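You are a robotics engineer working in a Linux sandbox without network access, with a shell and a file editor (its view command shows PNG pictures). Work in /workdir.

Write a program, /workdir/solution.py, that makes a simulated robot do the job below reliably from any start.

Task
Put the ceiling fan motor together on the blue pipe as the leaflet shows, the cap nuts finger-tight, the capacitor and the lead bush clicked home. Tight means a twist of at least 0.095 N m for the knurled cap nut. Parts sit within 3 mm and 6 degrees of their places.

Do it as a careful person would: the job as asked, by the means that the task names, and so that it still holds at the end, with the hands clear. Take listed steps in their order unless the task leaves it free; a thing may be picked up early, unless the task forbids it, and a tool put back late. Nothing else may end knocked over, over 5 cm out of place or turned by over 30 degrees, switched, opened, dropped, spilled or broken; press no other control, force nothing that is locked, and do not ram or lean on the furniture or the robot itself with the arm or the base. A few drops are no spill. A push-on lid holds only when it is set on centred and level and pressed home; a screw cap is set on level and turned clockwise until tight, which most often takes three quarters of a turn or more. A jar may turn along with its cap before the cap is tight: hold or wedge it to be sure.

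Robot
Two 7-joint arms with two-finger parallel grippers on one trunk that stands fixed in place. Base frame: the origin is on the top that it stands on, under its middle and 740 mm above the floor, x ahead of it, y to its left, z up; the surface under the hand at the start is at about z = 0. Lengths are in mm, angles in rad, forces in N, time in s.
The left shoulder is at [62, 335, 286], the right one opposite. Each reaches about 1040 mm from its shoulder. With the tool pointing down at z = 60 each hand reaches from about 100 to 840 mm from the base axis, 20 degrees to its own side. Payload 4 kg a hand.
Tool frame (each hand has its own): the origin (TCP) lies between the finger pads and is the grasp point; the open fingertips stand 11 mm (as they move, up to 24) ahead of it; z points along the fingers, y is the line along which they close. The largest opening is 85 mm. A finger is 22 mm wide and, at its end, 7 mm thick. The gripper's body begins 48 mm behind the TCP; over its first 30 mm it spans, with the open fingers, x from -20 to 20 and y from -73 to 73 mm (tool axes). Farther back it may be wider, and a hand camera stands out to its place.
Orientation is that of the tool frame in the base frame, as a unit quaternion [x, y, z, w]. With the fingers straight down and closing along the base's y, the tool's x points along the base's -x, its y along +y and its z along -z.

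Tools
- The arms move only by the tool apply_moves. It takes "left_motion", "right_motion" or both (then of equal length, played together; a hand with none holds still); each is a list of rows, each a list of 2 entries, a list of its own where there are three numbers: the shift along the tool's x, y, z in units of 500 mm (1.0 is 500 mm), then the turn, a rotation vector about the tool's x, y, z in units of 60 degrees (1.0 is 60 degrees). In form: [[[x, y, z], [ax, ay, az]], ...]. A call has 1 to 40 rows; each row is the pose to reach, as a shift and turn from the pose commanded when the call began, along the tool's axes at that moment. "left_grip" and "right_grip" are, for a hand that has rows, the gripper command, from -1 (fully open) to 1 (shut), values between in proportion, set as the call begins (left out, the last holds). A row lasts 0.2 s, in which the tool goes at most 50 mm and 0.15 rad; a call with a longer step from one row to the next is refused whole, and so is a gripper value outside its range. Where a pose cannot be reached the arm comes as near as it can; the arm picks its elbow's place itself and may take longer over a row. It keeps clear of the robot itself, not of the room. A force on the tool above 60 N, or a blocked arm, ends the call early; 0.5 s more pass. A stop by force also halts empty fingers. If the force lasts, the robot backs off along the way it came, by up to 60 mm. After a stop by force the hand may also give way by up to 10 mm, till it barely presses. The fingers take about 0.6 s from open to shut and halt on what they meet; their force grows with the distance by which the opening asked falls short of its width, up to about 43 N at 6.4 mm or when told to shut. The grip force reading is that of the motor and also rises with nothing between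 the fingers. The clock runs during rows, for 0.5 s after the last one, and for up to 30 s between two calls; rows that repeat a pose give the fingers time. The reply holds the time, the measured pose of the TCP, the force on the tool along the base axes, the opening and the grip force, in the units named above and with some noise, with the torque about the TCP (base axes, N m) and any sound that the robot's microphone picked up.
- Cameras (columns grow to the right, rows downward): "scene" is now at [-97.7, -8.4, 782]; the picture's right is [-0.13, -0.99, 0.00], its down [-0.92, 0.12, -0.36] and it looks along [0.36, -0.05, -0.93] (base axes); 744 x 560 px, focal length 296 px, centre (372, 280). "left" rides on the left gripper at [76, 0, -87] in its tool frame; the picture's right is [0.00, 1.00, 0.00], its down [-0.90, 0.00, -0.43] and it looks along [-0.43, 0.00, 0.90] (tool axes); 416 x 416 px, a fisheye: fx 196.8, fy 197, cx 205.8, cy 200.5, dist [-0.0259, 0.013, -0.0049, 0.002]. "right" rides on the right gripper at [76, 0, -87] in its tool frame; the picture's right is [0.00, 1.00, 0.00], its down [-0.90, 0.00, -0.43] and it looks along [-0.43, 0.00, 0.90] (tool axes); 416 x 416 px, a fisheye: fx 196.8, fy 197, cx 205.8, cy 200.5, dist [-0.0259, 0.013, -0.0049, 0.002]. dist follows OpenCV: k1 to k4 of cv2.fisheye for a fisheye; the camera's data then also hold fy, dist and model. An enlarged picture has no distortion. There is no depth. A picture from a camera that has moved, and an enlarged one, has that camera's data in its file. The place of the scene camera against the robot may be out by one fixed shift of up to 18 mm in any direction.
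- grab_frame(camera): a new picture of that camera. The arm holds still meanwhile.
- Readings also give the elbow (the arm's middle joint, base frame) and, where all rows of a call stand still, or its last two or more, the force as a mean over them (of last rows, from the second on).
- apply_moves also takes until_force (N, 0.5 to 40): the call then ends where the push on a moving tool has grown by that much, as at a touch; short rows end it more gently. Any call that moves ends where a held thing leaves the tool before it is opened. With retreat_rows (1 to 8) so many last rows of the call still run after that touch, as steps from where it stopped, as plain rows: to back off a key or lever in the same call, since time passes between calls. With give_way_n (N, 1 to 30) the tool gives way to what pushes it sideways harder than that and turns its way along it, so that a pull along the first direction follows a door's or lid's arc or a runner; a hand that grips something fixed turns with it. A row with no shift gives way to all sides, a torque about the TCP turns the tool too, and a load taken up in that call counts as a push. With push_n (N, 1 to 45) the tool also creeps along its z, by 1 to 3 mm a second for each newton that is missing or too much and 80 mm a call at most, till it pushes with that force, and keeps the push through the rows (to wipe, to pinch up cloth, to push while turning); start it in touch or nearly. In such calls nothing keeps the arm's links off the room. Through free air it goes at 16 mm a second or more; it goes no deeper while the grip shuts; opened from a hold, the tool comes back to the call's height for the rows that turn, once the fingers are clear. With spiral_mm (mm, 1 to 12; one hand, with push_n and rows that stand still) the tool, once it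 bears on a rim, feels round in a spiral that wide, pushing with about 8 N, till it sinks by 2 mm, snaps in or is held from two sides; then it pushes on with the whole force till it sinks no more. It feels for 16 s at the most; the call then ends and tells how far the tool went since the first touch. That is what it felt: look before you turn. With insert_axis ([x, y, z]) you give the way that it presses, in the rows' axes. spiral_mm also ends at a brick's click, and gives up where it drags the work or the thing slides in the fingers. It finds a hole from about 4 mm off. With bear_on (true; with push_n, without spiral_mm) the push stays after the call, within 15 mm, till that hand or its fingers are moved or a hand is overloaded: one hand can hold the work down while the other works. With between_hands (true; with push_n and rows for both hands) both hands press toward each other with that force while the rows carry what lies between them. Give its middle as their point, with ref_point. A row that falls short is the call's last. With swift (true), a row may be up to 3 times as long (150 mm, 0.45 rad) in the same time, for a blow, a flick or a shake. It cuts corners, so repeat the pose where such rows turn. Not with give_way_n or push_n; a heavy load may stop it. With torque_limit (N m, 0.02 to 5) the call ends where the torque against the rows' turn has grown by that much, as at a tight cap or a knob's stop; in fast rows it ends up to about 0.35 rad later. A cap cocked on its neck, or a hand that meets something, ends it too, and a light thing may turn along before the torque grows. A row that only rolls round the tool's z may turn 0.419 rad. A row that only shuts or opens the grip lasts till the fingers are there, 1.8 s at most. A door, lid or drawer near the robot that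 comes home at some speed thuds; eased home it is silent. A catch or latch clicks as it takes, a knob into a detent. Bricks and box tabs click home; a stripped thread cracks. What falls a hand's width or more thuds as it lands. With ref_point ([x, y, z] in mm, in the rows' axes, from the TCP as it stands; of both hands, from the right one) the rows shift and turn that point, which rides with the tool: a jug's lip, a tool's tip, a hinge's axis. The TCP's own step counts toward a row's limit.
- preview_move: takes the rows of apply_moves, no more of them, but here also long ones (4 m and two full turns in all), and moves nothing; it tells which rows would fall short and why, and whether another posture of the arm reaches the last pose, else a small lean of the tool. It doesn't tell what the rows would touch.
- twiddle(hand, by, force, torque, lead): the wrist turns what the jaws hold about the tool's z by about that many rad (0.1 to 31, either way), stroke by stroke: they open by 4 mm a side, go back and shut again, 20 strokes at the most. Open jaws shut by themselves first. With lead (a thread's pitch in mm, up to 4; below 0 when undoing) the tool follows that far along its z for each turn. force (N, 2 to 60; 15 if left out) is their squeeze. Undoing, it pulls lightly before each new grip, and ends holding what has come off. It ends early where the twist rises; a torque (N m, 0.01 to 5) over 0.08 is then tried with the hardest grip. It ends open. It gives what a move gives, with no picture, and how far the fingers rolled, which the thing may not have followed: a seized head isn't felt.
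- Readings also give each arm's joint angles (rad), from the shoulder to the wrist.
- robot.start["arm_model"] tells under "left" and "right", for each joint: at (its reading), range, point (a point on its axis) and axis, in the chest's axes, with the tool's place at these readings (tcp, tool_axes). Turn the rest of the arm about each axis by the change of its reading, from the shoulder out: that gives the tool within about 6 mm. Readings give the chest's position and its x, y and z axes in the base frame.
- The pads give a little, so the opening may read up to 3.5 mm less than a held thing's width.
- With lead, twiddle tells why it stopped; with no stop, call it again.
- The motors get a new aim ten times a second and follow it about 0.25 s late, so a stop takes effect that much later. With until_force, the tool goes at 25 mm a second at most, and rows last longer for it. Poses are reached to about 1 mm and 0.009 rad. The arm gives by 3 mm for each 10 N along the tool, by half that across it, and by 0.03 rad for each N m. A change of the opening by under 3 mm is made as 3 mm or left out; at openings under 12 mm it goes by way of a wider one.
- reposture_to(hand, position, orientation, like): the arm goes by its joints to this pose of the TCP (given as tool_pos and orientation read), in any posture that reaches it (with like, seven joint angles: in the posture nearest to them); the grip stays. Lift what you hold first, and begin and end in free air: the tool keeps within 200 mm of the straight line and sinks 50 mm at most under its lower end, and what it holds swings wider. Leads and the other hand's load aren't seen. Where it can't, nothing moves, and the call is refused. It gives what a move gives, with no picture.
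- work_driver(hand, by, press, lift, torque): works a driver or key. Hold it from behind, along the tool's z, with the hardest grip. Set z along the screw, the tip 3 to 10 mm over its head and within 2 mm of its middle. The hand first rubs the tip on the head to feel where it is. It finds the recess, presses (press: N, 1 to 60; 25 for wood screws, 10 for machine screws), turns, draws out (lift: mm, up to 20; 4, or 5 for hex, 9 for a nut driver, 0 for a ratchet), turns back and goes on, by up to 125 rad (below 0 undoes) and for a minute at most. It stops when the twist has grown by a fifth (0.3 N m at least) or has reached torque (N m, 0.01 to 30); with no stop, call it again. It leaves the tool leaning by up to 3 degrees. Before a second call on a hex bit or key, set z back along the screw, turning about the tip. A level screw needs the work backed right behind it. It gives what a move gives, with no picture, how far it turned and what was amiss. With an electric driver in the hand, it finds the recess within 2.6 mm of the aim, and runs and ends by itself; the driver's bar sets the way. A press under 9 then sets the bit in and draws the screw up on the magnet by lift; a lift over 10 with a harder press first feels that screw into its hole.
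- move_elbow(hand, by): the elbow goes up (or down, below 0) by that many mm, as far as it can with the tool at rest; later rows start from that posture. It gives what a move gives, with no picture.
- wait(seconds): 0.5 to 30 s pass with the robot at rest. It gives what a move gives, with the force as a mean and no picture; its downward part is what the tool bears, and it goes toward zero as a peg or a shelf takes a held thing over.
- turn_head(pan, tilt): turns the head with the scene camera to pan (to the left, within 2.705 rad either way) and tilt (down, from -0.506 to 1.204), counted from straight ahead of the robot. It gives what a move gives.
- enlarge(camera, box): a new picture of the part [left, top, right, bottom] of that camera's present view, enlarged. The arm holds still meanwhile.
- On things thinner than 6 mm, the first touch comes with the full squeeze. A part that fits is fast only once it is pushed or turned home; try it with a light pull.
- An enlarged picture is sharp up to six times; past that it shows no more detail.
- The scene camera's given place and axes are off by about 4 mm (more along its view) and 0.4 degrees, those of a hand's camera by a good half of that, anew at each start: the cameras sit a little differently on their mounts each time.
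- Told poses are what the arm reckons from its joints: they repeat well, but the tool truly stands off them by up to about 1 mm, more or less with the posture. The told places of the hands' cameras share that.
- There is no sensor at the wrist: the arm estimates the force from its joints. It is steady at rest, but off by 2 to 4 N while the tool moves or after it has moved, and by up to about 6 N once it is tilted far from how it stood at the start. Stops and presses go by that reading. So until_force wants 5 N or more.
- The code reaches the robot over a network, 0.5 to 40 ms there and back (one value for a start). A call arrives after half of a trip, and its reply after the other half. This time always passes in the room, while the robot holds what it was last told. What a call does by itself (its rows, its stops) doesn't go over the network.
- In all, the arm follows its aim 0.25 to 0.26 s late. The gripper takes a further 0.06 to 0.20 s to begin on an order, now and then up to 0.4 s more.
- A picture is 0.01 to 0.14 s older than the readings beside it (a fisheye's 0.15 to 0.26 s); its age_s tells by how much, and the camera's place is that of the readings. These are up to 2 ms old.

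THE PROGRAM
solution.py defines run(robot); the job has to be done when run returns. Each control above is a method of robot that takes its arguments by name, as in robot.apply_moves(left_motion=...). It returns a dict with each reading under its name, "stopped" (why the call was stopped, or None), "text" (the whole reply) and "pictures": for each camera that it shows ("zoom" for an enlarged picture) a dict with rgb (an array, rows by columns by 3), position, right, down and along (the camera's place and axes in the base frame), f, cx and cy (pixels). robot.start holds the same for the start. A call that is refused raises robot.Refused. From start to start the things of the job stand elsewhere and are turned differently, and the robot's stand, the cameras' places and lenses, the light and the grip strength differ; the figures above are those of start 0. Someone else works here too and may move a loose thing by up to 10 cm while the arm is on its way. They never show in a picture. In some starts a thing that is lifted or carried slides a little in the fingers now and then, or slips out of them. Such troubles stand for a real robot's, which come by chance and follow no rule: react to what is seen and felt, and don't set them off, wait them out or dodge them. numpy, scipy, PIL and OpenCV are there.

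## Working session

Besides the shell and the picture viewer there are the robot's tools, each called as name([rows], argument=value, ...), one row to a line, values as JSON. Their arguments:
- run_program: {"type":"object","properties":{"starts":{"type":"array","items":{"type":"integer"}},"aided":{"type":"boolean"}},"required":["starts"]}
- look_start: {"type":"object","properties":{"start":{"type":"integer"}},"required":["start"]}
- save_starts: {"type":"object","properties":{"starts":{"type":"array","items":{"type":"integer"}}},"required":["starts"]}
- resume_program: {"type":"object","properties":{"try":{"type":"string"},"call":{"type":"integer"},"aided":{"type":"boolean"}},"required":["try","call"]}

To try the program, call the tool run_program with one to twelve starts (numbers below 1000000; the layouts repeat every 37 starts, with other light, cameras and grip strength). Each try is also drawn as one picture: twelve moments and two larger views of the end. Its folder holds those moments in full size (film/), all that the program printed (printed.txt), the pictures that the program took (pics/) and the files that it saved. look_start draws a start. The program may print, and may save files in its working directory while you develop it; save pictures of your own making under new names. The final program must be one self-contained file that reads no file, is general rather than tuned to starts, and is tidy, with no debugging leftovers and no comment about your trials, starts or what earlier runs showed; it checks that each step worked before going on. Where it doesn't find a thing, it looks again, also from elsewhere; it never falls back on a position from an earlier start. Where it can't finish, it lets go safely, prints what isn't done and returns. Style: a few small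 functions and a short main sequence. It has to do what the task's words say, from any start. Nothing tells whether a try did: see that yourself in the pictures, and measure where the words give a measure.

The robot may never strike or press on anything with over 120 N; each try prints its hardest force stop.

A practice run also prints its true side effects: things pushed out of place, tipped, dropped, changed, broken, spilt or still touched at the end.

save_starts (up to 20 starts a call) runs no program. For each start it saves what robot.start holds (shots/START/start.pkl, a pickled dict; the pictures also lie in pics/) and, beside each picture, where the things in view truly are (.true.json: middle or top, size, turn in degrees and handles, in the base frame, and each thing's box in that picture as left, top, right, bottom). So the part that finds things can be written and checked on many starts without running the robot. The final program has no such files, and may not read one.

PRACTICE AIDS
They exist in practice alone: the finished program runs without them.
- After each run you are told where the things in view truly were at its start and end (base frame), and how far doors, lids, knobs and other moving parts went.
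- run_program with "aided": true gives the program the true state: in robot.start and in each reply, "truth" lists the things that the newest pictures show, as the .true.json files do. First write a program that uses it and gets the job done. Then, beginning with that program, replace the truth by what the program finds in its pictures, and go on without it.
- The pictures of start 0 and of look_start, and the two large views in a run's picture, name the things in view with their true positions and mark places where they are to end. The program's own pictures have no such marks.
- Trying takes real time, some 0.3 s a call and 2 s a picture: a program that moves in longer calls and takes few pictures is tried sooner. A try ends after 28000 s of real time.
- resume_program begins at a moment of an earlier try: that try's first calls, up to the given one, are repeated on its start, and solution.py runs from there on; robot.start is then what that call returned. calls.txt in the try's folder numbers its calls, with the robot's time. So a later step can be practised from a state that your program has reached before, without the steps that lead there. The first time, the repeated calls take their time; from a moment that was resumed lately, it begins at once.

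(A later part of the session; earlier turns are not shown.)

View /tmp/m.png

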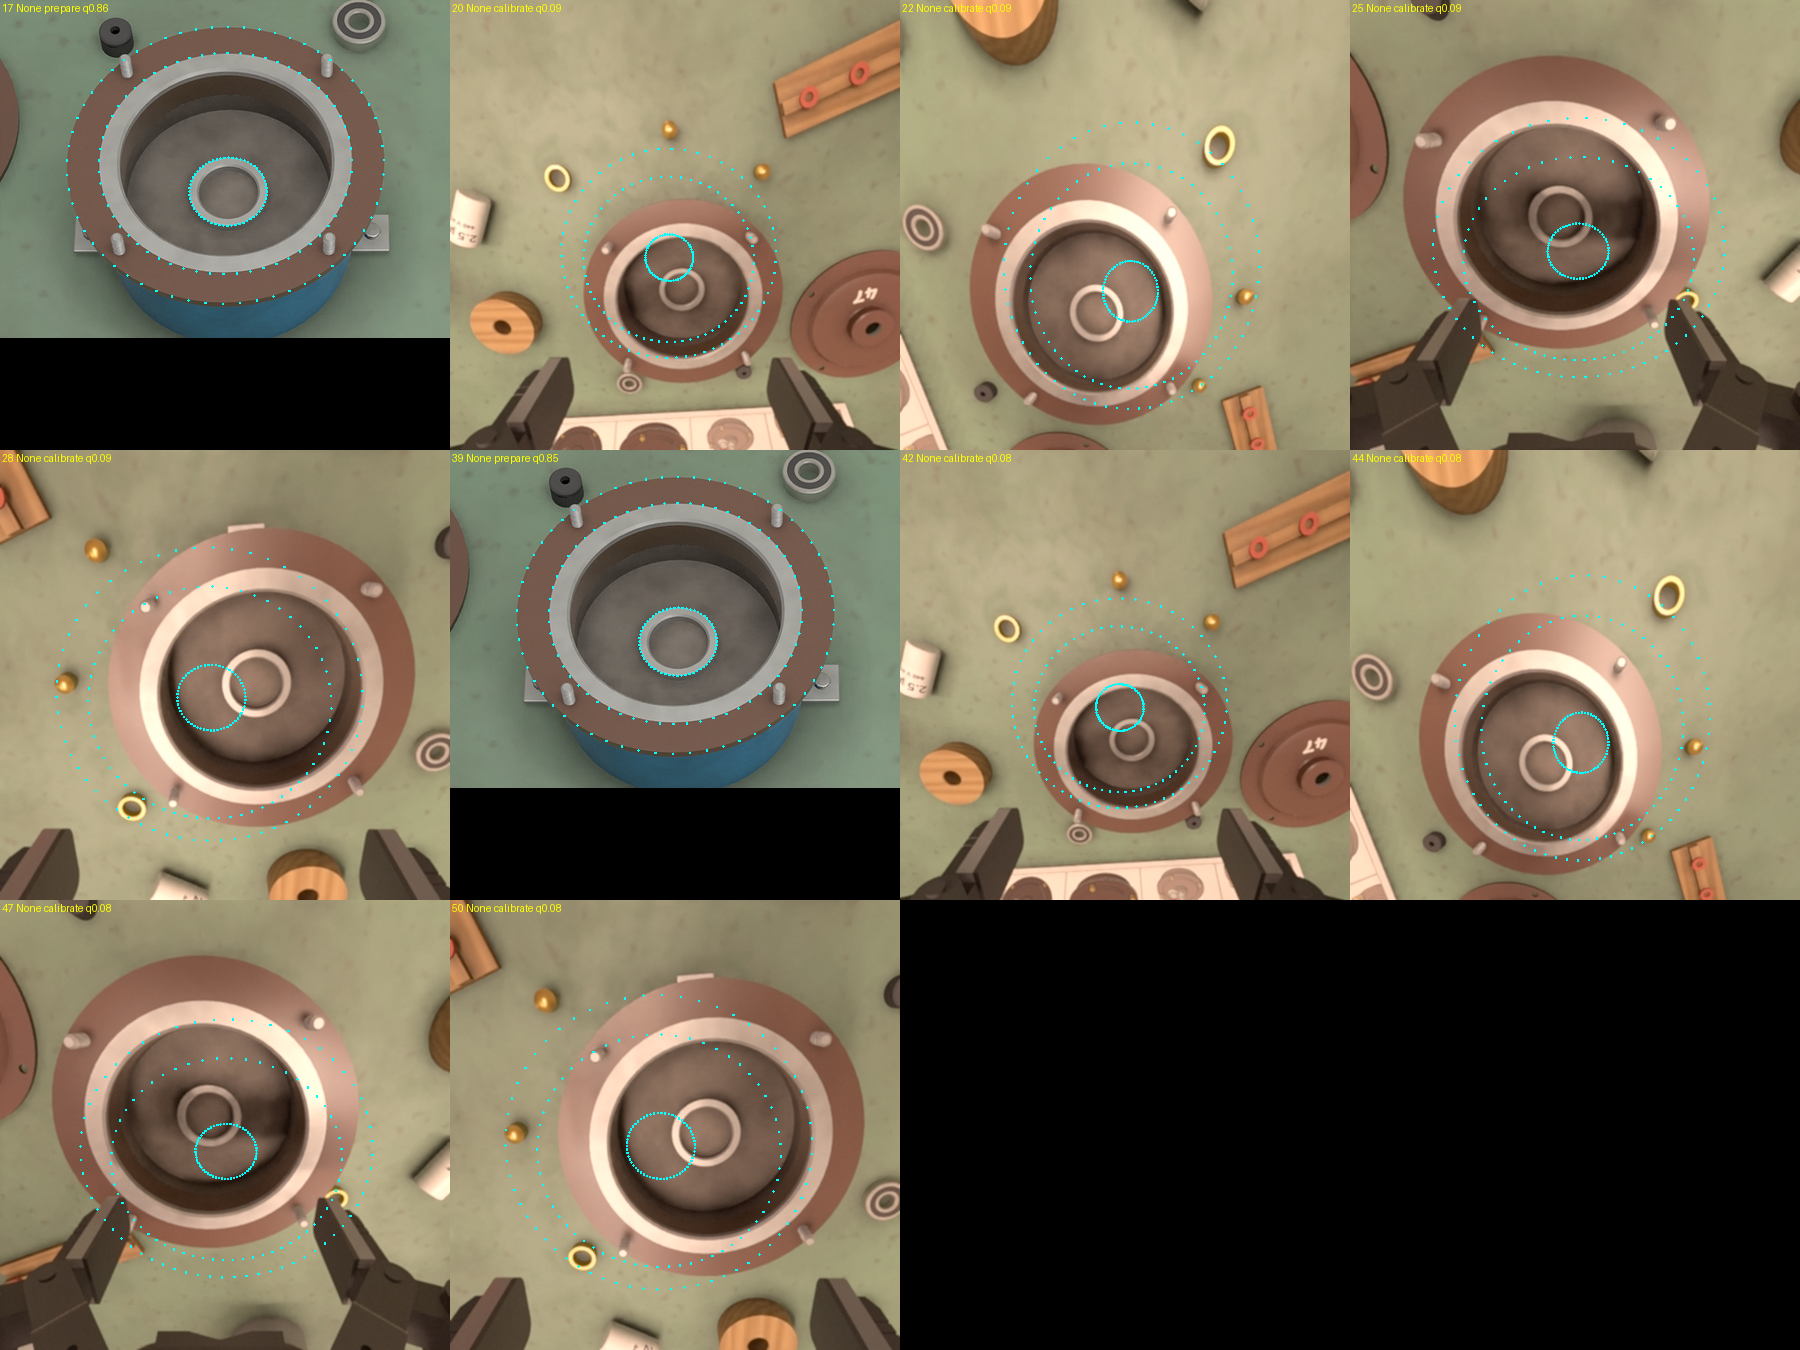

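```bash
cd /workdir; grep -n -E "handle|TROUBLE|sight|seated|set_down| put |survey|search" runs/034_start124/log.txt | sed -n '/handle washer/,$p' | cut -c1-170;  echo; grep -n -E "handle|TROUBLE|sight|seated|set_down| put |survey|search" runs/034_start133/log.txt | sed -n '/handle washer/,$p' | cut -c1-170
```

```text
273: 181    338 handle washer
282: 187    355 sight right washer [192.9 289.5 15.0 | tilt 0.0 yaw 100.6] tool [193.6 285.5 38.2 | tilt 9.7 yaw 100.6]
294: 197    370 put right washer [ -0.7  -0.7   0.  337.7]
309: 208    385   fit is_seated q 0.62 x 0.00 0.16 0.27 0.000 0.000 -0.000 [338.1 42.0 86.9 | tilt 0.0 yaw 134.9] 
310: 208    385   seated washer True -1.0 not listed 
311: 208    385 handle washer
317: 211    390 sight right washer [186.1 328.3 15.0 | tilt 0.0 yaw 100.6] tool [187.0 323.6 39.0 | tilt 20.1 yaw 100.6]
330: 222    404 TROUBLE washer: the fingers did not get it
350: 236    442 sight left washer [171.4 407.5 15.0 | tilt 0.0 yaw 100.0] tool [174.0 409.7 42.0 | tilt 29.8 yaw 40.0]
369: 247    466 put left washer [  1.   -0.    0.  230.9]
385: 258    480   fit is_seated q 0.17 x -1.90 -1.49 -0.32 0.000 0.000 -0.000 [231.3 144.3 86.3 | tilt 0.0 yaw 0.5] 
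386: 258    480   fit is_seated q 0.13 x -1.13 0.98 1.90 0.000 0.000 0.000 [234.0 146.7 88.5 | tilt 0.0 yaw 0.5] 
387: 258    480   fit is_seated q 0.20 x -1.77 -0.46 0.87 0.000 0.000 -0.000 [231.4 147.3 87.5 | tilt 0.0 yaw 0.5] 
388: 258    480   fit is_seated q 0.24 x -0.53 -1.06 -1.07 0.000 0.000 0.000 [230.6 144.7 85.5 | tilt 0.0 yaw 0.5] 
389: 258    480   fit is_seated q 0.17 x -0.98 -0.17 0.55 0.000 0.000 -0.000 [232.2 143.6 87.2 | tilt 0.0 yaw 0.5] 
390: 258    480   seated washer False -1.0 not listed 
394: 261    487   fit is_seated q 0.25 x -1.50 3.28 0.38 0.000 0.000 -0.000 [231.7 149.0 87.0 | tilt 0.0 yaw 0.5] 
395: 261    487   fit is_seated q 0.11 x -0.93 2.77 0.12 0.000 0.000 0.000 [234.2 148.5 86.7 | tilt 0.0 yaw 0.5] 
396: 261    487   fit is_seated q 0.30 x -1.39 1.53 -0.09 0.000 0.000 0.000 [231.8 149.3 86.5 | tilt 0.0 yaw 0.5] 
397: 261    487   fit is_seated q 0.16 x -0.30 2.45 0.43 0.000 0.000 -0.000 [230.9 148.2 87.0 | tilt 0.0 yaw 0.5] 
398: 261    487   fit is_seated q 0.10 x 0.06 -1.65 -0.15 0.000 0.000 -0.000 [233.2 142.1 86.4 | tilt 0.0 yaw 0.5] 
399: 261    487   seated washer False -1.0 not listed 
402: 263    502   fit is_seated q 0.15 x 1.26 -1.28 -0.61 0.000 0.000 0.000 [234.4 144.5 86.0 | tilt 0.0 yaw 0.5] 
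403: 263    502   fit is_seated q 0.13 x -0.04 -1.00 -1.10 0.000 0.000 0.000 [235.1 144.8 85.5 | tilt 0.0 yaw 0.5] 
404: 263    502   fit is_seated q 0.19 x -2.06 0.87 -0.18 0.000 0.000 -0.000 [231.1 148.6 86.4 | tilt 0.0 yaw 0.5] 
405: 263    502   fit is_seated q 0.23 x -0.77 1.84 1.51 0.000 0.000 0.000 [230.4 147.6 88.1 | tilt 0.0 yaw 0.5] 
406: 263    502   fit is_seated q 0.17 x 0.98 -0.04 0.57 0.000 0.000 0.000 [234.1 143.7 87.2 | tilt 0.0 yaw 0.5] 
407: 263    502   seated washer False -1.0 not listed 
410: 265    519 survey
422: 275    532 TROUBLE washer: it is not to be seen in its place
435: 284    570 sight left washer [171.6 368.2 15.0 | tilt 0.0 yaw 89.2] tool [180.3 370.4 40.7 | tilt 43.0 yaw 14.2]
454: 295    594 put left washer [ -0.3  -1.    0.  230.9]
472: 307    614 TROUBLE washer: it slipped out over its place
476: 309    615   fit is_seated q 0.20 x 0.59 0.56 -1.58 0.000 0.000 -0.000 [232.7 149.8 85.0 | tilt 0.0 yaw 104.3] 
477: 309    615   fit is_seated q 0.23 x -0.33 1.13 -0.38 0.000 0.000 -0.000 [233.8 150.4 86.2 | tilt 0.0 yaw 104.3] 
478: 309    615   fit is_seated q 0.24 x 1.17 -1.00 -0.87 0.000 0.000 -0.000 [233.3 150.2 85.7 | tilt 0.0 yaw 104.3] 
479: 309    615   fit is_seated q 0.12 x 0.60 -0.71 -0.52 0.000 0.000 0.000 [230.7 148.5 86.1 | tilt 0.0 yaw 104.3] 
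480: 309    615   fit is_seated q 0.06 x -0.79 1.42 -0.20 0.000 0.000 0.000 [231.3 148.7 86.4 | tilt 0.0 yaw 104.3] 
481: 309    615   seated washer False -1.0 not listed 
485: 312    627   fit is_seated q 0.30 x 0.36 -0.93 -0.39 0.000 0.000 -0.000 [232.4 148.3 86.2 | tilt 0.0 yaw 104.3] 
486: 312    627   fit is_seated q 0.32 x -0.77 -0.96 0.99 0.000 0.000 -0.000 [233.3 148.3 87.6 | tilt 0.0 yaw 104.3] 
487: 312    627   fit is_seated q 0.26 x 0.32 -2.81 -0.36 0.000 0.000 -0.000 [232.4 148.4 86.2 | tilt 0.0 yaw 104.3] 
488: 312    627   fit is_seated q 0.26 x 1.47 -0.89 -1.76 0.000 0.000 -0.000 [231.6 148.3 84.8 | tilt 0.0 yaw 104.3] 
489: 312    627   fit is_seated q 0.33 x 0.38 0.95 -0.44 0.000 0.000 -0.000 [232.5 148.2 86.1 | tilt 0.0 yaw 104.3] 
490: 312    627   seated washer False -1.0 not listed 
494: 315    645   fit is_seated q 0.34 x -1.86 -0.46 -2.33 0.000 0.000 0.000 [230.2 148.8 84.3 | tilt 0.0 yaw 104.3] 
495: 315    645   fit is_seated q 0.29 x 1.17 -0.54 1.53 0.000 0.000 0.000 [235.3 148.7 88.1 | tilt 0.0 yaw 104.3] 
496: 315    645   fit is_seated q 0.28 x -1.83 -2.31 -2.25 0.000 0.000 -0.000 [230.2 148.9 84.3 | tilt 0.0 yaw 104.3] 
497: 315    645   fit is_seated q 0.35 x -0.71 -0.45 -0.93 0.000 0.000 0.000 [229.4 148.8 85.7 | tilt 0.0 yaw 104.3] 
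498: 315    645   fit is_seated q 0.31 x -1.84 1.44 -2.35 0.000 0.000 0.000 [230.2 148.7 84.2 | tilt 0.0 yaw 104.3] 
499: 315    645   seated washer False -1.0 not listed 
501: 316    649 survey
513: 326    662 TROUBLE washer: it is not to be seen in its place
525: 334    679 sight right washer [-52.4 202.8 5.4 | tilt 0.0 yaw 38.8] tool [-52.9 203.2 32.4 | tilt 20.1 yaw 143.8]
539: 346    696 TROUBLE washer: the fingers did not get it
556: 359    742 sight left washer [-53.2 202.1 0.0 | tilt 0.0 yaw 0.0] tool [-52.7 202.6 27.0 | tilt 20.1 yaw -135.0]
570: 371    771 put left washer [ -0.5  -0.9   0.  230.9]
593: 388    810   fit is_seated q 0.14 x 0.74 0.51 -0.82 0.000 0.000 0.000 [239.2 145.8 85.8 | tilt 0.0 yaw 120.4] 
594: 388    810   fit is_seated q 0.15 x 0.17 1.07 -0.05 0.000 0.000 -0.000 [240.6 146.3 86.6 | tilt 0.0 yaw 120.4] 
595: 388    810   fit is_seated q 0.81 x 0.07 2.03 1.01 0.000 0.000 -0.000 [238.5 149.3 87.6 | tilt 0.0 yaw 120.4] 
596: 388    810   fit is_seated q 0.09 x 0.72 -0.71 -0.86 0.000 0.000 -0.000 [237.2 144.5 85.7 | tilt 0.0 yaw 120.4] 
597: 388    810   fit is_seated q 0.07 x -0.21 1.03 0.24 0.000 0.000 0.000 [238.2 144.3 86.8 | tilt 0.0 yaw 120.4] 
598: 388    810   seated washer False -1.0 not listed 
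602: 391    821   fit is_seated q 0.81 x -0.57 2.58 -2.05 0.000 0.000 -0.000 [237.9 147.8 84.6 | tilt 0.0 yaw 120.4] 
603: 391    821   fit is_seated q 0.82 x -2.34 2.91 -1.31 0.000 0.000 -0.000 [238.1 148.2 85.3 | tilt 0.0 yaw 120.4] 
604: 391    821   fit is_seated q 0.80 x -0.24 1.16 -0.83 0.000 0.000 -0.000 [238.2 148.4 85.8 | tilt 0.0 yaw 120.4] 
605: 391    821   fit is_seated q 0.81 x 1.19 2.24 -2.78 0.000 0.000 -0.000 [237.6 147.5 83.8 | tilt 0.0 yaw 120.4] 
606: 391    821   fit is_seated q 0.11 x -0.27 -0.34 0.56 0.000 0.000 -0.000 [238.2 142.9 87.2 | tilt 0.0 yaw 120.4] 
607: 391    821   seated washer False -1.0 not listed 
610: 393    837   fit is_seated q 0.23 x -0.63 0.24 -0.15 0.000 0.000 0.000 [237.8 145.5 86.4 | tilt 0.0 yaw 120.4] 
611: 393    837   fit is_seated q 0.17 x -1.86 0.49 -0.65 0.000 0.000 -0.000 [238.6 145.7 85.9 | tilt 0.0 yaw 120.4] 
612: 393    837   fit is_seated q 0.68 x -0.71 1.52 1.64 0.000 0.000 -0.000 [237.7 148.8 88.2 | tilt 0.0 yaw 120.4] 
613: 393    837   fit is_seated q 0.23 x 0.88 -0.04 0.44 0.000 0.000 0.000 [237.3 145.2 87.0 | tilt 0.0 yaw 120.4] 
614: 393    837   fit is_seated q 0.23 x -0.93 1.54 1.10 0.000 0.000 -0.000 [237.5 144.8 87.7 | tilt 0.0 yaw 120.4] 
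615: 393    837   seated washer False -1.0 not listed 
617: 394    840 survey
629: 404    853 TROUBLE washer: it is not to be seen in its place
642: 413    873 sight right washer [221.4 129.9 93.0 | tilt 0.0 yaw 28.3] tool [221.4 129.9 117.7 | tilt 0.0 yaw 73.3]
659: 426    896 TROUBLE washer: the fingers did not get it
671: 434    910 sight right washer [238.8 149.2 86.6 | tilt 0.0 yaw 0.0] tool [236.0 151.9 112.8 | tilt 9.7 yaw 135.0]
684: 445    926 put right washer [  1.   -0.    0.  230.9]
700: 456    936   fit is_seated q 0.77 x 0.12 -0.04 0.54 0.000 0.000 -0.000 [229.6 149.8 87.1 | tilt 0.0 yaw 0.1] 
701: 456    936   seated washer True -1.0 not listed 
702: 456    936 handle washer
714: 464    953 sight right washer [215.8 124.0 86.6 | tilt 0.0 yaw 0.0] tool [215.2 124.1 113.6 | tilt 20.1 yaw -15.0]
733: 475    973 put right washer [  0.5  -0.9   0.  230.9]
753: 488    990   fit is_seated q 0.77 x -0.23 0.13 0.44 0.000 0.000 -0.000 [230.7 42.9 87.0 | tilt 0.0 yaw 58.3] 
754: 488    990   seated washer True -1.0 not listed 
755: 488    990 handle washer
768: 497   1014 survey
780: 507   1026 handle washer
796: 517   1043 search 
797: 517   1043 handle washer
811: 527   1067 survey
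823: 537   1077 handle washer
839: 547   1110 search 
901: 585   1231 handle washer
912: 592   1241 survey
924: 602   1248 handle washer
940: 612   1290 search 
948: 617   1307 handle washer
969: 631   1354 TROUBLE Stopped, since no washer was found where it can be taken. Not fitted: washer, nut, nut, nut, nut, clip, capacitor, bush

559: 360    743 handle washer
567: 365    759 sight right washer [197.9 263.2 15.0 | tilt 0.0 yaw 101.8] tool [198.8 259.2 38.2 | tilt 9.7 yaw 101.8]
579: 375    772 put right washer [ -0.7  -0.7   0.  338.7]
594: 386    786   fit is_seated q 0.69 x -0.57 -0.46 0.34 0.000 0.000 -0.000 [339.1 -9.7 86.9 | tilt 0.0 yaw 135.2] 
595: 386    786   seated washer True -1.0 not listed 
596: 386    786 handle washer
602: 389    790 sight right washer [189.5 302.2 15.0 | tilt 0.0 yaw 101.8] tool [190.5 297.5 39.0 | tilt 20.1 yaw 101.8]
614: 399    805 put right washer [ -0.7  -0.7   0.  232.1]
634: 413    836   fit is_seated q 0.82 x -1.05 0.64 0.35 0.000 0.000 -0.000 [233.9 96.8 86.9 | tilt 0.0 yaw 134.1] 
635: 413    836   seated washer True -1.0 not listed 
636: 413    836 handle washer
642: 416    840 sight right washer [181.4 341.4 15.0 | tilt 0.0 yaw 101.7] tool [182.8 334.7 39.0 | tilt 29.8 yaw 101.7]
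645: 418    843 TROUBLE washer: the arm cannot get there
657: 426    866 sight right washer [181.2 341.2 15.0 | tilt 0.0 yaw 101.6] tool [182.6 334.5 39.0 | tilt 29.8 yaw -78.4]
660: 428    878 TROUBLE washer: the arm cannot get there
675: 439    902 sight left washer [173.4 379.6 15.0 | tilt 0.0 yaw 101.4] tool [181.4 383.6 40.7 | tilt 43.0 yaw 26.4]
694: 450    919 put left washer [  0.3   1.    0.  231.9]
710: 461    934   fit is_seated q 0.38 x -0.03 -0.27 0.58 0.000 0.000 -0.000 [233.1 -10.5 87.2 | tilt 0.0 yaw -74.4] 
711: 461    934   fit is_seated q 0.43 x -0.92 0.36 -1.05 0.000 0.000 -0.000 [234.2 -9.8 85.6 | tilt 0.0 yaw -74.4] 
712: 461    934   fit is_seated q 0.40 x 0.51 -1.89 -0.08 0.000 0.000 -0.000 [233.6 -10.1 86.5 | tilt 0.0 yaw -74.4] 
713: 461    934   fit is_seated q 0.51 x 1.00 -0.82 1.82 0.000 0.000 -0.000 [232.1 -11.0 88.4 | tilt 0.0 yaw -74.4] 
714: 461    934   seated washer True -1.0 not listed 
715: 461    934 handle washer
730: 472    970 sight right washer [179.2 343.0 15.0 | tilt 0.0 yaw 102.3] tool [180.7 336.4 39.0 | tilt 29.8 yaw 102.3]
733: 474    975 TROUBLE washer: the arm cannot get there
745: 482    997 sight right washer [179.4 342.7 15.0 | tilt 0.0 yaw 102.2] tool [180.8 336.1 39.0 | tilt 29.8 yaw -77.8]
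748: 484   1011 TROUBLE washer: the arm cannot get there
763: 495   1036 sight left washer [179.6 341.9 15.0 | tilt 0.0 yaw 102.4] tool [188.4 343.8 40.7 | tilt 43.0 yaw 12.4]
783: 507   1053 TROUBLE washer: the fingers did not get it
798: 518   1074 survey
810: 528   1086 handle washer
827: 539   1114 search 
828: 539   1114 handle washer
840: 547   1142 survey
852: 557   1152 handle washer
870: 569   1185 search 
875: 571   1187 handle washer
892: 583   1219 sight right washer [305.7 58.3 98.8 | tilt 72.6 yaw 12.5] tool [308.4 62.5 118.4 | tilt 9.7 yaw 45.7]
906: 589   1231 TROUBLE washer: it is not there as expected
920: 599   1265 sight left washer [307.8 46.9 98.4 | tilt 0.0 yaw -57.0] tool [311.1 47.1 125.3 | tilt 29.8 yaw 3.0]
934: 605   1274 TROUBLE washer: it is not there as expected
951: 616   1302 survey
963: 626   1317 handle washer
982: 639   1354 search 
990: 644   1377 handle washer
1011: 658   1416 TROUBLE Stopped, since no washer was found where it can be taken. Not fitted: washer, nut, nut, nut, nut, clip, capacitor, bush
```

```bash
cd /workdir; wc -l src/*; cat src/c_vision.py
```

```text
  111 src/a_geometry.py
  163 src/b_parts.py
  317 src/c_vision.py
  154 src/d_arm.py
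  158 src/e_bench.py
  201 src/f_steps.py
  661 src/g_shop.py
 1765 total
# ---------------------------------------------------------------- seeing

def project(view, points):
    rays = np.asarray(points, float) - view['position']
    x, y, z = rays @ view['right'], rays @ view['down'], rays @ view['along']
    scale = 1 / np.maximum(z, 1e-3)
    if view.get('model') == 'fisheye':
        angle = np.arctan2(np.hypot(x, y), z)
        scale = angle * np.polyval([*view['dist'][::-1], 1], angle ** 2) / (np.hypot(x, y) + 1e-9)
    return np.stack([view['cx'] + view['f'] * x * scale, view['cy'] + view['f'] * y * scale], -1)


def carried_view(pose, view):
    axes = {name: pose[:3, :3] @ view[name] for name in ('right', 'down', 'along')}
    return dict(view, position=carry(pose, view['position']), **axes)


def corrected(view, error):
    """The view with its camera shifted and turned by six numbers, in the camera's own axes."""
    axes = np.array([view['right'], view['down'], view['along']])
    right, down, along = turn(*error[3:])[:3, :3] @ axes
    return dict(view, position=view['position'] + error[:3] @ axes, right=right, down=down, along=along)


def colours_at(view, pixels):
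    """Logarithms of red, green and blue at a two-dimensional array of pixels; nan off the picture."""
    pixels = np.clip(pixels - .5, -9, 9999).astype(np.float32)
    return cv2.remap(np.log(view['rgb'].astype(np.float32) + 4), pixels[..., 0], pixels[..., 1],
                     cv2.INTER_LINEAR, borderValue=(np.nan,) * 3)


HUES = {'table': [(-.2, -.24), (-.13, -.33)], 'neutral': [(0, -.08), (-.05, .08)], 'brown': [(.33, -.19)],
        'wood': [(.27, -.52)], 'brass': [(.22, -.95), (0, -.7), (.05, -1.1)], 'copper': [(.58, -.75)],
        'red': [(.74, -.27)], 'blue': [(-.3, .45)], 'pipe': [(-.75, .2)]}


def sort_colours(image):
    """A mask (0 to 255) for each colour; hue and brightness are judged against the green of the table."""
    seen = ~np.isnan(image).any(-1)
    image = np.nan_to_num(image)
    hue = image[..., ::2] - image[..., 1:2]
    green = seen & (length(hue - np.float32(HUES['table'][0])) < .12)
    if green.sum() > 500:
        hue += HUES['table'][0] - np.median(hue[green], 0) + (.02, 0)
    nearest, least = np.zeros(seen.shape, np.uint8), np.full(seen.shape, np.inf, np.float32)
    for i, hues in enumerate(HUES.values()):
        for red, blue in hues:
            distance = (hue[..., 0] - red) ** 2 + .36 * (hue[..., 1] - blue) ** 2
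            nearest[distance < least], least = i, np.minimum(distance, least)
    masks = {name: seen & (nearest == i) for i, name in enumerate(HUES)}
    table = masks['table'].astype(np.float32)
    total, weight = (cv2.blur(cv2.blur(x, (61, 61)), (61, 61)) for x in (image[..., 1] * table, table))
    usual = (image[..., 1] * table).sum() / (table.sum() + 1)
    bright = image[..., 1] - (total + .01 * usual) / (weight + .01)
    masks['dark'] = (masks['neutral'] | masks['table']) & (bright < -.45)
    masks['table'] &= abs(bright) < .45
    masks['grey'] = masks['neutral'] & (bright > -.35)
    masks['white'] = masks['neutral'] & ((bright > .3) | (image[..., 1] > np.log(245)))
    masks['warm'] = masks['copper'] | masks['brown'] | masks['wood'] | masks['red']
    red, green, blue = np.moveaxis(cv2.GaussianBlur(image, (0, 0), .6) - cv2.GaussianBlur(image, (0, 0), 3), -1, 0)
    glaring = (image[..., 1] > np.log(215)) & (green > .08)
    masks.update(seen=seen, ruddy=hue[..., 0] > .06, lighter=green > .03, bluer=blue - red > .06,
                 yellower=(green - blue > .06) | glaring)
    return {name: cv2.GaussianBlur(mask * np.uint8(255), (0, 0), .7) for name, mask in masks.items()}


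class Plan:
    """The table seen from straight above, a pixel to the millimetre, sorted into colours."""
    LEVEL = 10.

    def __init__(self, views, low, high):
        self.eye, self.low = views[0]['position'], np.round(low)
        axes = (np.arange(a, b, dtype=np.float32) for a, b in zip(self.low, high))
        self.xy = np.stack(np.meshgrid(*axes, indexing='ij'), -1)
        image = np.full((*self.xy.shape[:2], 3), np.nan, np.float32)
        for view, row in product(views, range(3, len(image) - 3, 200)):
            strip = np.s_[row:min(row + 200, len(image) - 3), 3:-3]
            colours = colours_at(view, project(view, np.insert(self.xy[strip], 2, self.LEVEL, -1)))
            image[strip] = np.where(np.isnan(image[strip]), colours, image[strip])
        self.masks = sort_colours(image)

    def index(self, offsets):
        """How far these steps in x and y lead in a flattened mask."""
        return np.round(offsets).astype(int) @ (self.xy.shape[1], 1)

    def share(self, colour, places, points):
        """How much of these points round each place has this colour."""
        mask, index = self.masks[colour.lstrip('-')], self.index(places - self.low)
        share = sum(mask.take(index + offset, mode='clip').astype(np.float32) for offset in self.index(points)) / 255 / len(points)
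        return 1 - share if colour[0] == '-' else share

    def mostly(self, colour, size, share):
        """A mask of the places with more than this share of the colour in a square round them."""
        return cv2.blur(self.masks[colour], (size, size)) > 255 * share

    def clearance(self, places):
        """How far each place is from all that is not bare table."""
        distances = cv2.distanceTransform(self.mostly('table', 7, .5).astype(np.uint8), cv2.DIST_L2, 3)
        return distances.take(self.index(places - self.low), mode='clip')

    def slide(self, xy, level, new_level):
        """Where the line of sight through xy at one height is at another."""
        return self.eye[:2] + (xy - self.eye[:2]) * (self.eye[2] - new_level) / (self.eye[2] - level)

    def share_at(self, colour, thing, points):
        places = self.slide(carry(thing.pose, raised(points, 0))[:, :2], thing.kind.level, self.LEVEL)
        return self.share(colour, np.clip(places, self.xy[0, 0], self.xy[-1, -1]), np.zeros((1, 2))).mean()

    def bare(self, thing):
        return self.share_at('table', thing, disc(thing.kind.radius))

    def covered(self, places):
        """Whether the table is out of sight at each of these places."""
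        places = np.clip(self.slide(places, 0, self.LEVEL), self.xy[0, 0], self.xy[-1, -1])
        return self.share('table', places, disc(6)) < .6

    def takes_in(self, thing):
        return self.share_at('seen', thing, ring(thing.kind.radius + 4)) > .9

    def table(self):
        """The lowest and highest x and y of the table top."""
        _, labels, stats, _ = cv2.connectedComponentsWithStats(self.mostly('table', 9, .7).astype(np.uint8))
        points = self.xy[labels == 1 + np.argmax(stats[1:, cv2.CC_STAT_AREA])]
        return self.slide(np.percentile(points, (.2, 99.8), axis=0), self.LEVEL, 0)

    def find(self, kind, around=80):
        """(score, pose) of the places that show the marks of this kind and some table around them, the best first."""
        scale = (self.eye[2] - self.LEVEL) / (self.eye[2] - kind.level)
        (colour, points), step = kind.marks[0], 1 + int(kind.radius // 50)
        size = int(2 * abs(points).max()) + 5
        near = self.mostly(colour, size, .06) & self.mostly('table', size + around, .1)
        spots, found = self.xy[::step, ::step][near[::step, ::step]], []
        first = self.share(colour, spots, points * scale)
        for yaw in kind.yaws:
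            xy, score = spots[first > kind.least], first[first > kind.least]
            for colour, points in kind.marks[1:]:
                score = score * self.share(colour, xy, points @ turn(z=yaw)[:2, :2].T * scale)
                xy, score = xy[score > kind.least], score[score > kind.least]
            found.append(np.column_stack([score, xy, np.full(len(xy), yaw)]))
        found, results = np.vstack(found), []
        while len(found):
            best = found[np.argmax(found[:, 0])]
            same = length(found[:, 1:3] - best[1:3]) < 2 * kind.radius
            top = found[same & (found[:, 0] > .93 * best[0]) & (abs(found[:, 3] - best[3]) < .3)].mean(0)
            results.append((best[0], shift(*self.slide(top[1:3], self.LEVEL, kind.level)) @ turn(z=top[3])))
            found = found[~same]
        return results


def likeliest(views, poses, contrast, inside, outside):
    """Of many poses of a thing, the one at which its points inside stand out most evenly from those outside."""
    poses = np.array(poses)

    def shades(view, points):
        placed = points @ poses[:, :3, :3].transpose(0, 2, 1) + poses[:, None, :3, 3]
        return colours_at(view, project(view, placed)) @ contrast

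    pairs = [(shades(view, inside), shades(view, outside)) for view in views]
    clearness = np.min([(a.mean(1) - b.mean(1)) / (a.std(1) + b.std(1) + .2) for a, b in pairs], 0)
    return poses[np.argmax(np.nan_to_num(clearness, nan=-9))]


def turned_to_studs(views, pose, contrast, height):
    """The pose turned by up to 45 degrees, so that the places of the studs show this contrast."""
    inside, outside = (raised((STUDS[:, None] + points).reshape(-1, 2), height) for points in (disc(2), ring(5.5)))
    return likeliest(views, [pose @ turn(z=yaw) for yaw in np.arange(-.79, .79, .008)], contrast, inside, outside)


def tilted_stator(views, pose):
    """The stator's pose from two views: first the middle of its windings, then the bore of its shaft."""
    def tilts(pose, height, reach):
        return [pose @ shift(z=height) @ turn(x, y) @ shift(z=-height) for x, y in patch(*[np.arange(-reach, reach, .012)] * 2)]

    windings = RED, *(raised(np.vstack([ring(r, count=24) for r in radii]), 36) for radii in ((31, 43, 49), (21, 62)))
    bore = -LIGHT, raised(disc(2.5), 118), raised(ring(4.6), 118)
    pose = likeliest(views, [shift(x, y, 3) @ pose for x, y in product(range(-24, 25), repeat=2)], *windings)
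    pose = likeliest(views, [likeliest(views, tilts(pose, 36, .6) @ shift(z=z), *bore) for z in range(-6, 9, 2)], *bore)
    return likeliest(views, tilts(pose, 118, .12), *windings)


def clearness(views, poses, edges, margin):
    """How plainly (up to 1) the views show these edges at each of many poses, judged this many mm to either side."""
    shares, axes = [], poses[:, None, :3, 2]
    for view, (contrast, profile, middle) in product(views, edges):
        middles = poses[:, :3, :3] @ middle + poses[:, :3, 3]
        sight = unit(middles - view['position'])
        right = unit(np.cross(view['down'], sight))
        normals = ring(1, count=24) @ np.stack([right, np.cross(sight, right)], 1)
        rise = (normals * axes).sum(-1, keepdims=True)
        out = normals - rise * axes
        outmost = abs(profile[np.argmax(length(out)[..., None] * abs(profile[:, 0]) + rise * profile[:, 1], -1)])
        corners = middles[:, None] + outmost[..., :1] * unit(out) + outmost[..., 1:] * axes
        sides = np.roll(corners, 1, 1) - corners
        points, normals = np.hstack([corners + .25 * sides, corners + .75 * sides]), np.hstack([normals, np.roll(normals, 1, 1)])
        inside, outside = (colours_at(view, project(view, points + way * margin * normals)) @ contrast for way in (-1, 1))
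        weights = np.tile(length(np.cross(sides, sight[:, None])), 2)
        shares.append(np.average(np.tanh(4 * np.nan_to_num(inside - outside)), 1, weights))
    return np.average(shares, 0, [abs(profile[0, 0]) for _, profile, _ in edges] * len(views))


def tumbled(views, thing):
    """The pose of a part that may lean or lie on its side near its supposed place.

    Two level guesses and eight others are each improved by random steps that get ever smaller."""
    kind, random, count = thing.kind, np.random.default_rng(0), 100
    middle, radius, tall = shift(z=kind.height / 2), kind.solids[0][3], kind.height > kind.radius
    leans = np.vstack([np.zeros((2, 2)), ring(np.pi / 2 if tall else .5, count=8)])
    poses = np.array([thing.pose @ middle @ turn(*lean) for lean in leans])
    for scale in np.geomspace(1, .03, 16):
        poses, (shifts, turns) = np.repeat(poses, count, 0), random.normal(0, scale, (2, count * len(leans), 3))
        shifts[::count] = turns[::count] = turns[:None if tall else 2 * count, :2] = 0
        poses[:, :3, :3] = Rotation.from_rotvec(.3 * turns).as_matrix() @ poses[:, :3, :3]
        poses[:, :3, 3] += shifts * (kind.radius / 4 + 2)
        feet = poses @ inv(middle)
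        scores = clearness(views, feet, kind.edges, max(.3, scale * radius / 5))
        scores[feet[:, 2, 3] - radius * length(poses[:, :2, 2]) < -4] = -1
        best = np.argmax(scores.reshape(-1, count), 1) + np.arange(0, len(poses), count)
        poses, scores = poses[best], scores[best]
    best = np.argmax(scores * np.where(leans.any(1), 1, 1.1 if tall else 1.22))
    pose = poses[best] @ inv(middle)
    if best < 2 and abs(pose[2, 3] - thing.pose[2, 3]) < 3.5:
        return shift(*at(pose)[:2], thing.pose[2, 3]) @ turn(z=heading(pose if len(kind.yaws) > 1 else thing.pose))
    return pose


POINTS = 60


def outline(view, pose, edges):
    """Points of these edges as the view sees them, with their tangents and contrasts."""
    out = raised(ring(1, count=POINTS), 0) @ pose[:3, :3].T
    along, points = np.cross(pose[:3, 2], out), []
    for _, profile, middle in edges:
        radius, height = profile.T
        stack = carry(pose, middle) + abs(radius)[:, None, None] * out + height[:, None, None] * pose[:3, 2]
        across = np.cross(along, view['position'] - stack.mean(0))
        points.append(stack[np.argmax((stack * across).sum(-1) * np.sign(radius[0]), 0), np.arange(POINTS)])
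    return np.vstack(points), np.tile(along, (len(edges), 1)), np.repeat([e[0] for e in edges], POINTS, 0)


def find_edges(view, pose, edges, reach):
    """Where the picture shows each outline point, within reach mm: pixels, normals, found or not.

    The normals are scaled to the error that is expected: a pixel or 0.2 mm."""
    points, tangents, contrasts = outline(view, pose, edges)
    pixels, scale = project(view, points), view['f'] / length(points.mean(0) - view['position'])
    along = unit(project(view, points + .1 * tangents) - pixels)
    normals, span = along[:, ::-1] * (-1, 1), max(2, reach * scale)
    steps = np.arange(-span - 2, span + 2.1, .5)
    lines = pixels[:, None] + normals[:, None] * steps[:, None]
    profile = np.mean([colours_at(view, lines + k * along[:, None]) for k in (-1.5, 0, 1.5)], 0)
    fall = -np.nan_to_num(gaussian_filter1d((profile * contrasts[:, None]).sum(-1), 2, axis=1, order=1))
    peak = 4 + np.argmax(fall[:, 4:-4], 1)
    before, top, after = (fall[np.arange(len(peak)), peak + k] for k in (-1, 0, 1))
    offset = steps[peak] + np.clip(.25 * (before - after) / np.minimum(before - 2 * top + after, -1e-9), -.5, .5)
    found = (top >= before) & (top >= after) & (top > .015)
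    return pixels + normals * offset[:, None], normals / max(1, .2 * scale), found


def fit(model, spread, reach):
    """Fits model(x), a list of (view, pose, edges), to the pictures; x is expected within spread of 0.

    Each edge may also look a little too wide or narrow. Returns x and the share of the outline confirmed."""
    spread, x = np.array(spread, float), np.zeros(len(spread))
    for span in reach * np.array([1, .7, .4, .2, .15, .15]):
        pixels, normals, found = map(np.concatenate, zip(*(find_edges(*m, span) for m in model(x * spread))))

        def miss(x):
            drawn = np.vstack([project(m[0], outline(*m)[0]) for m in model(x * spread)])
            return ((drawn - pixels) * normals).sum(1)

        left, widths = miss(x), .7 * np.repeat(np.eye(len(found) // POINTS), POINTS, 0)
        slopes = np.column_stack([(miss(x + 1e-3 * d) - left) / 1e-3 for d in np.eye(len(x))] + [widths])
        prior, step = np.pad(x, (0, widths.shape[1])), np.zeros(slopes.shape[1])
        for scale in np.geomspace(2 * max(np.median(abs(left)), 1), 1, 8):
            weight = .2 * found / (1 + ((left + slopes @ step) / scale) ** 2) ** 2
            step = np.linalg.solve(slopes.T @ (weight[:, None] * slopes) + np.eye(len(step)), -slopes.T @ (weight * left) - prior)
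        x = x + step[:len(x)]
    return x * spread, np.mean(found & (abs(left + slopes @ step) < 1))


def refine(views, pose, edges, spread, reach=3.):
    """The pose, shifted and turned about its own axes until its edges lie on those in the views, and how well."""
    def moved(x):
        return shift(*x[:3]) @ pose @ turn(*x[3:])

    x, quality = fit(lambda x: [(view, moved(x), edges) for view in views], spread, reach)
    return moved(x), quality


def sought(view, pose, edges, spread, radius, enough):
    """The best of the fits begun at the pose and this far round it, and how good it is."""
    best = pose, 0
    for xy in np.vstack([(0, 0), ring(radius, count=6)])[:7 if radius else 1]:
        found = refine([view], shift(*xy) @ pose, edges, spread)
        if found[1] > best[1] + .05:
            best = found
        if best[1] > enough:
            break
    return best


def locate(view, part):
    """The pose of a part in a close view, which may show it a few millimetres off, or None."""
    tilt, stator = .02 * (part.pose[2, 2] < .999), part.name == 'stator'
    spread = {'stator': (1, 1, 1, .015, .015, 0), 'housing': (1, 1, 1, .01, .01, 0)}.get(part.name, (2, 2, .1, tilt, tilt, .03))
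    pose, quality = sought(view, part.pose, part.kind.edges, spread, 0 if stator else 4.5, .85)
    if quality < (.55 if stator else .3) or (part.name == 'capacitor' and tilt and not shows_dark_end(view, pose)):
        return None
    return pose


def shows_dark_end(view, pose):
    shades = colours_at(view, project(view, carry(pose, raised(disc(8), 48))[None]))
    return np.median(shades[..., 1]) < np.log(np.median(view['rgb'][..., 1]) + 4) - .5
```

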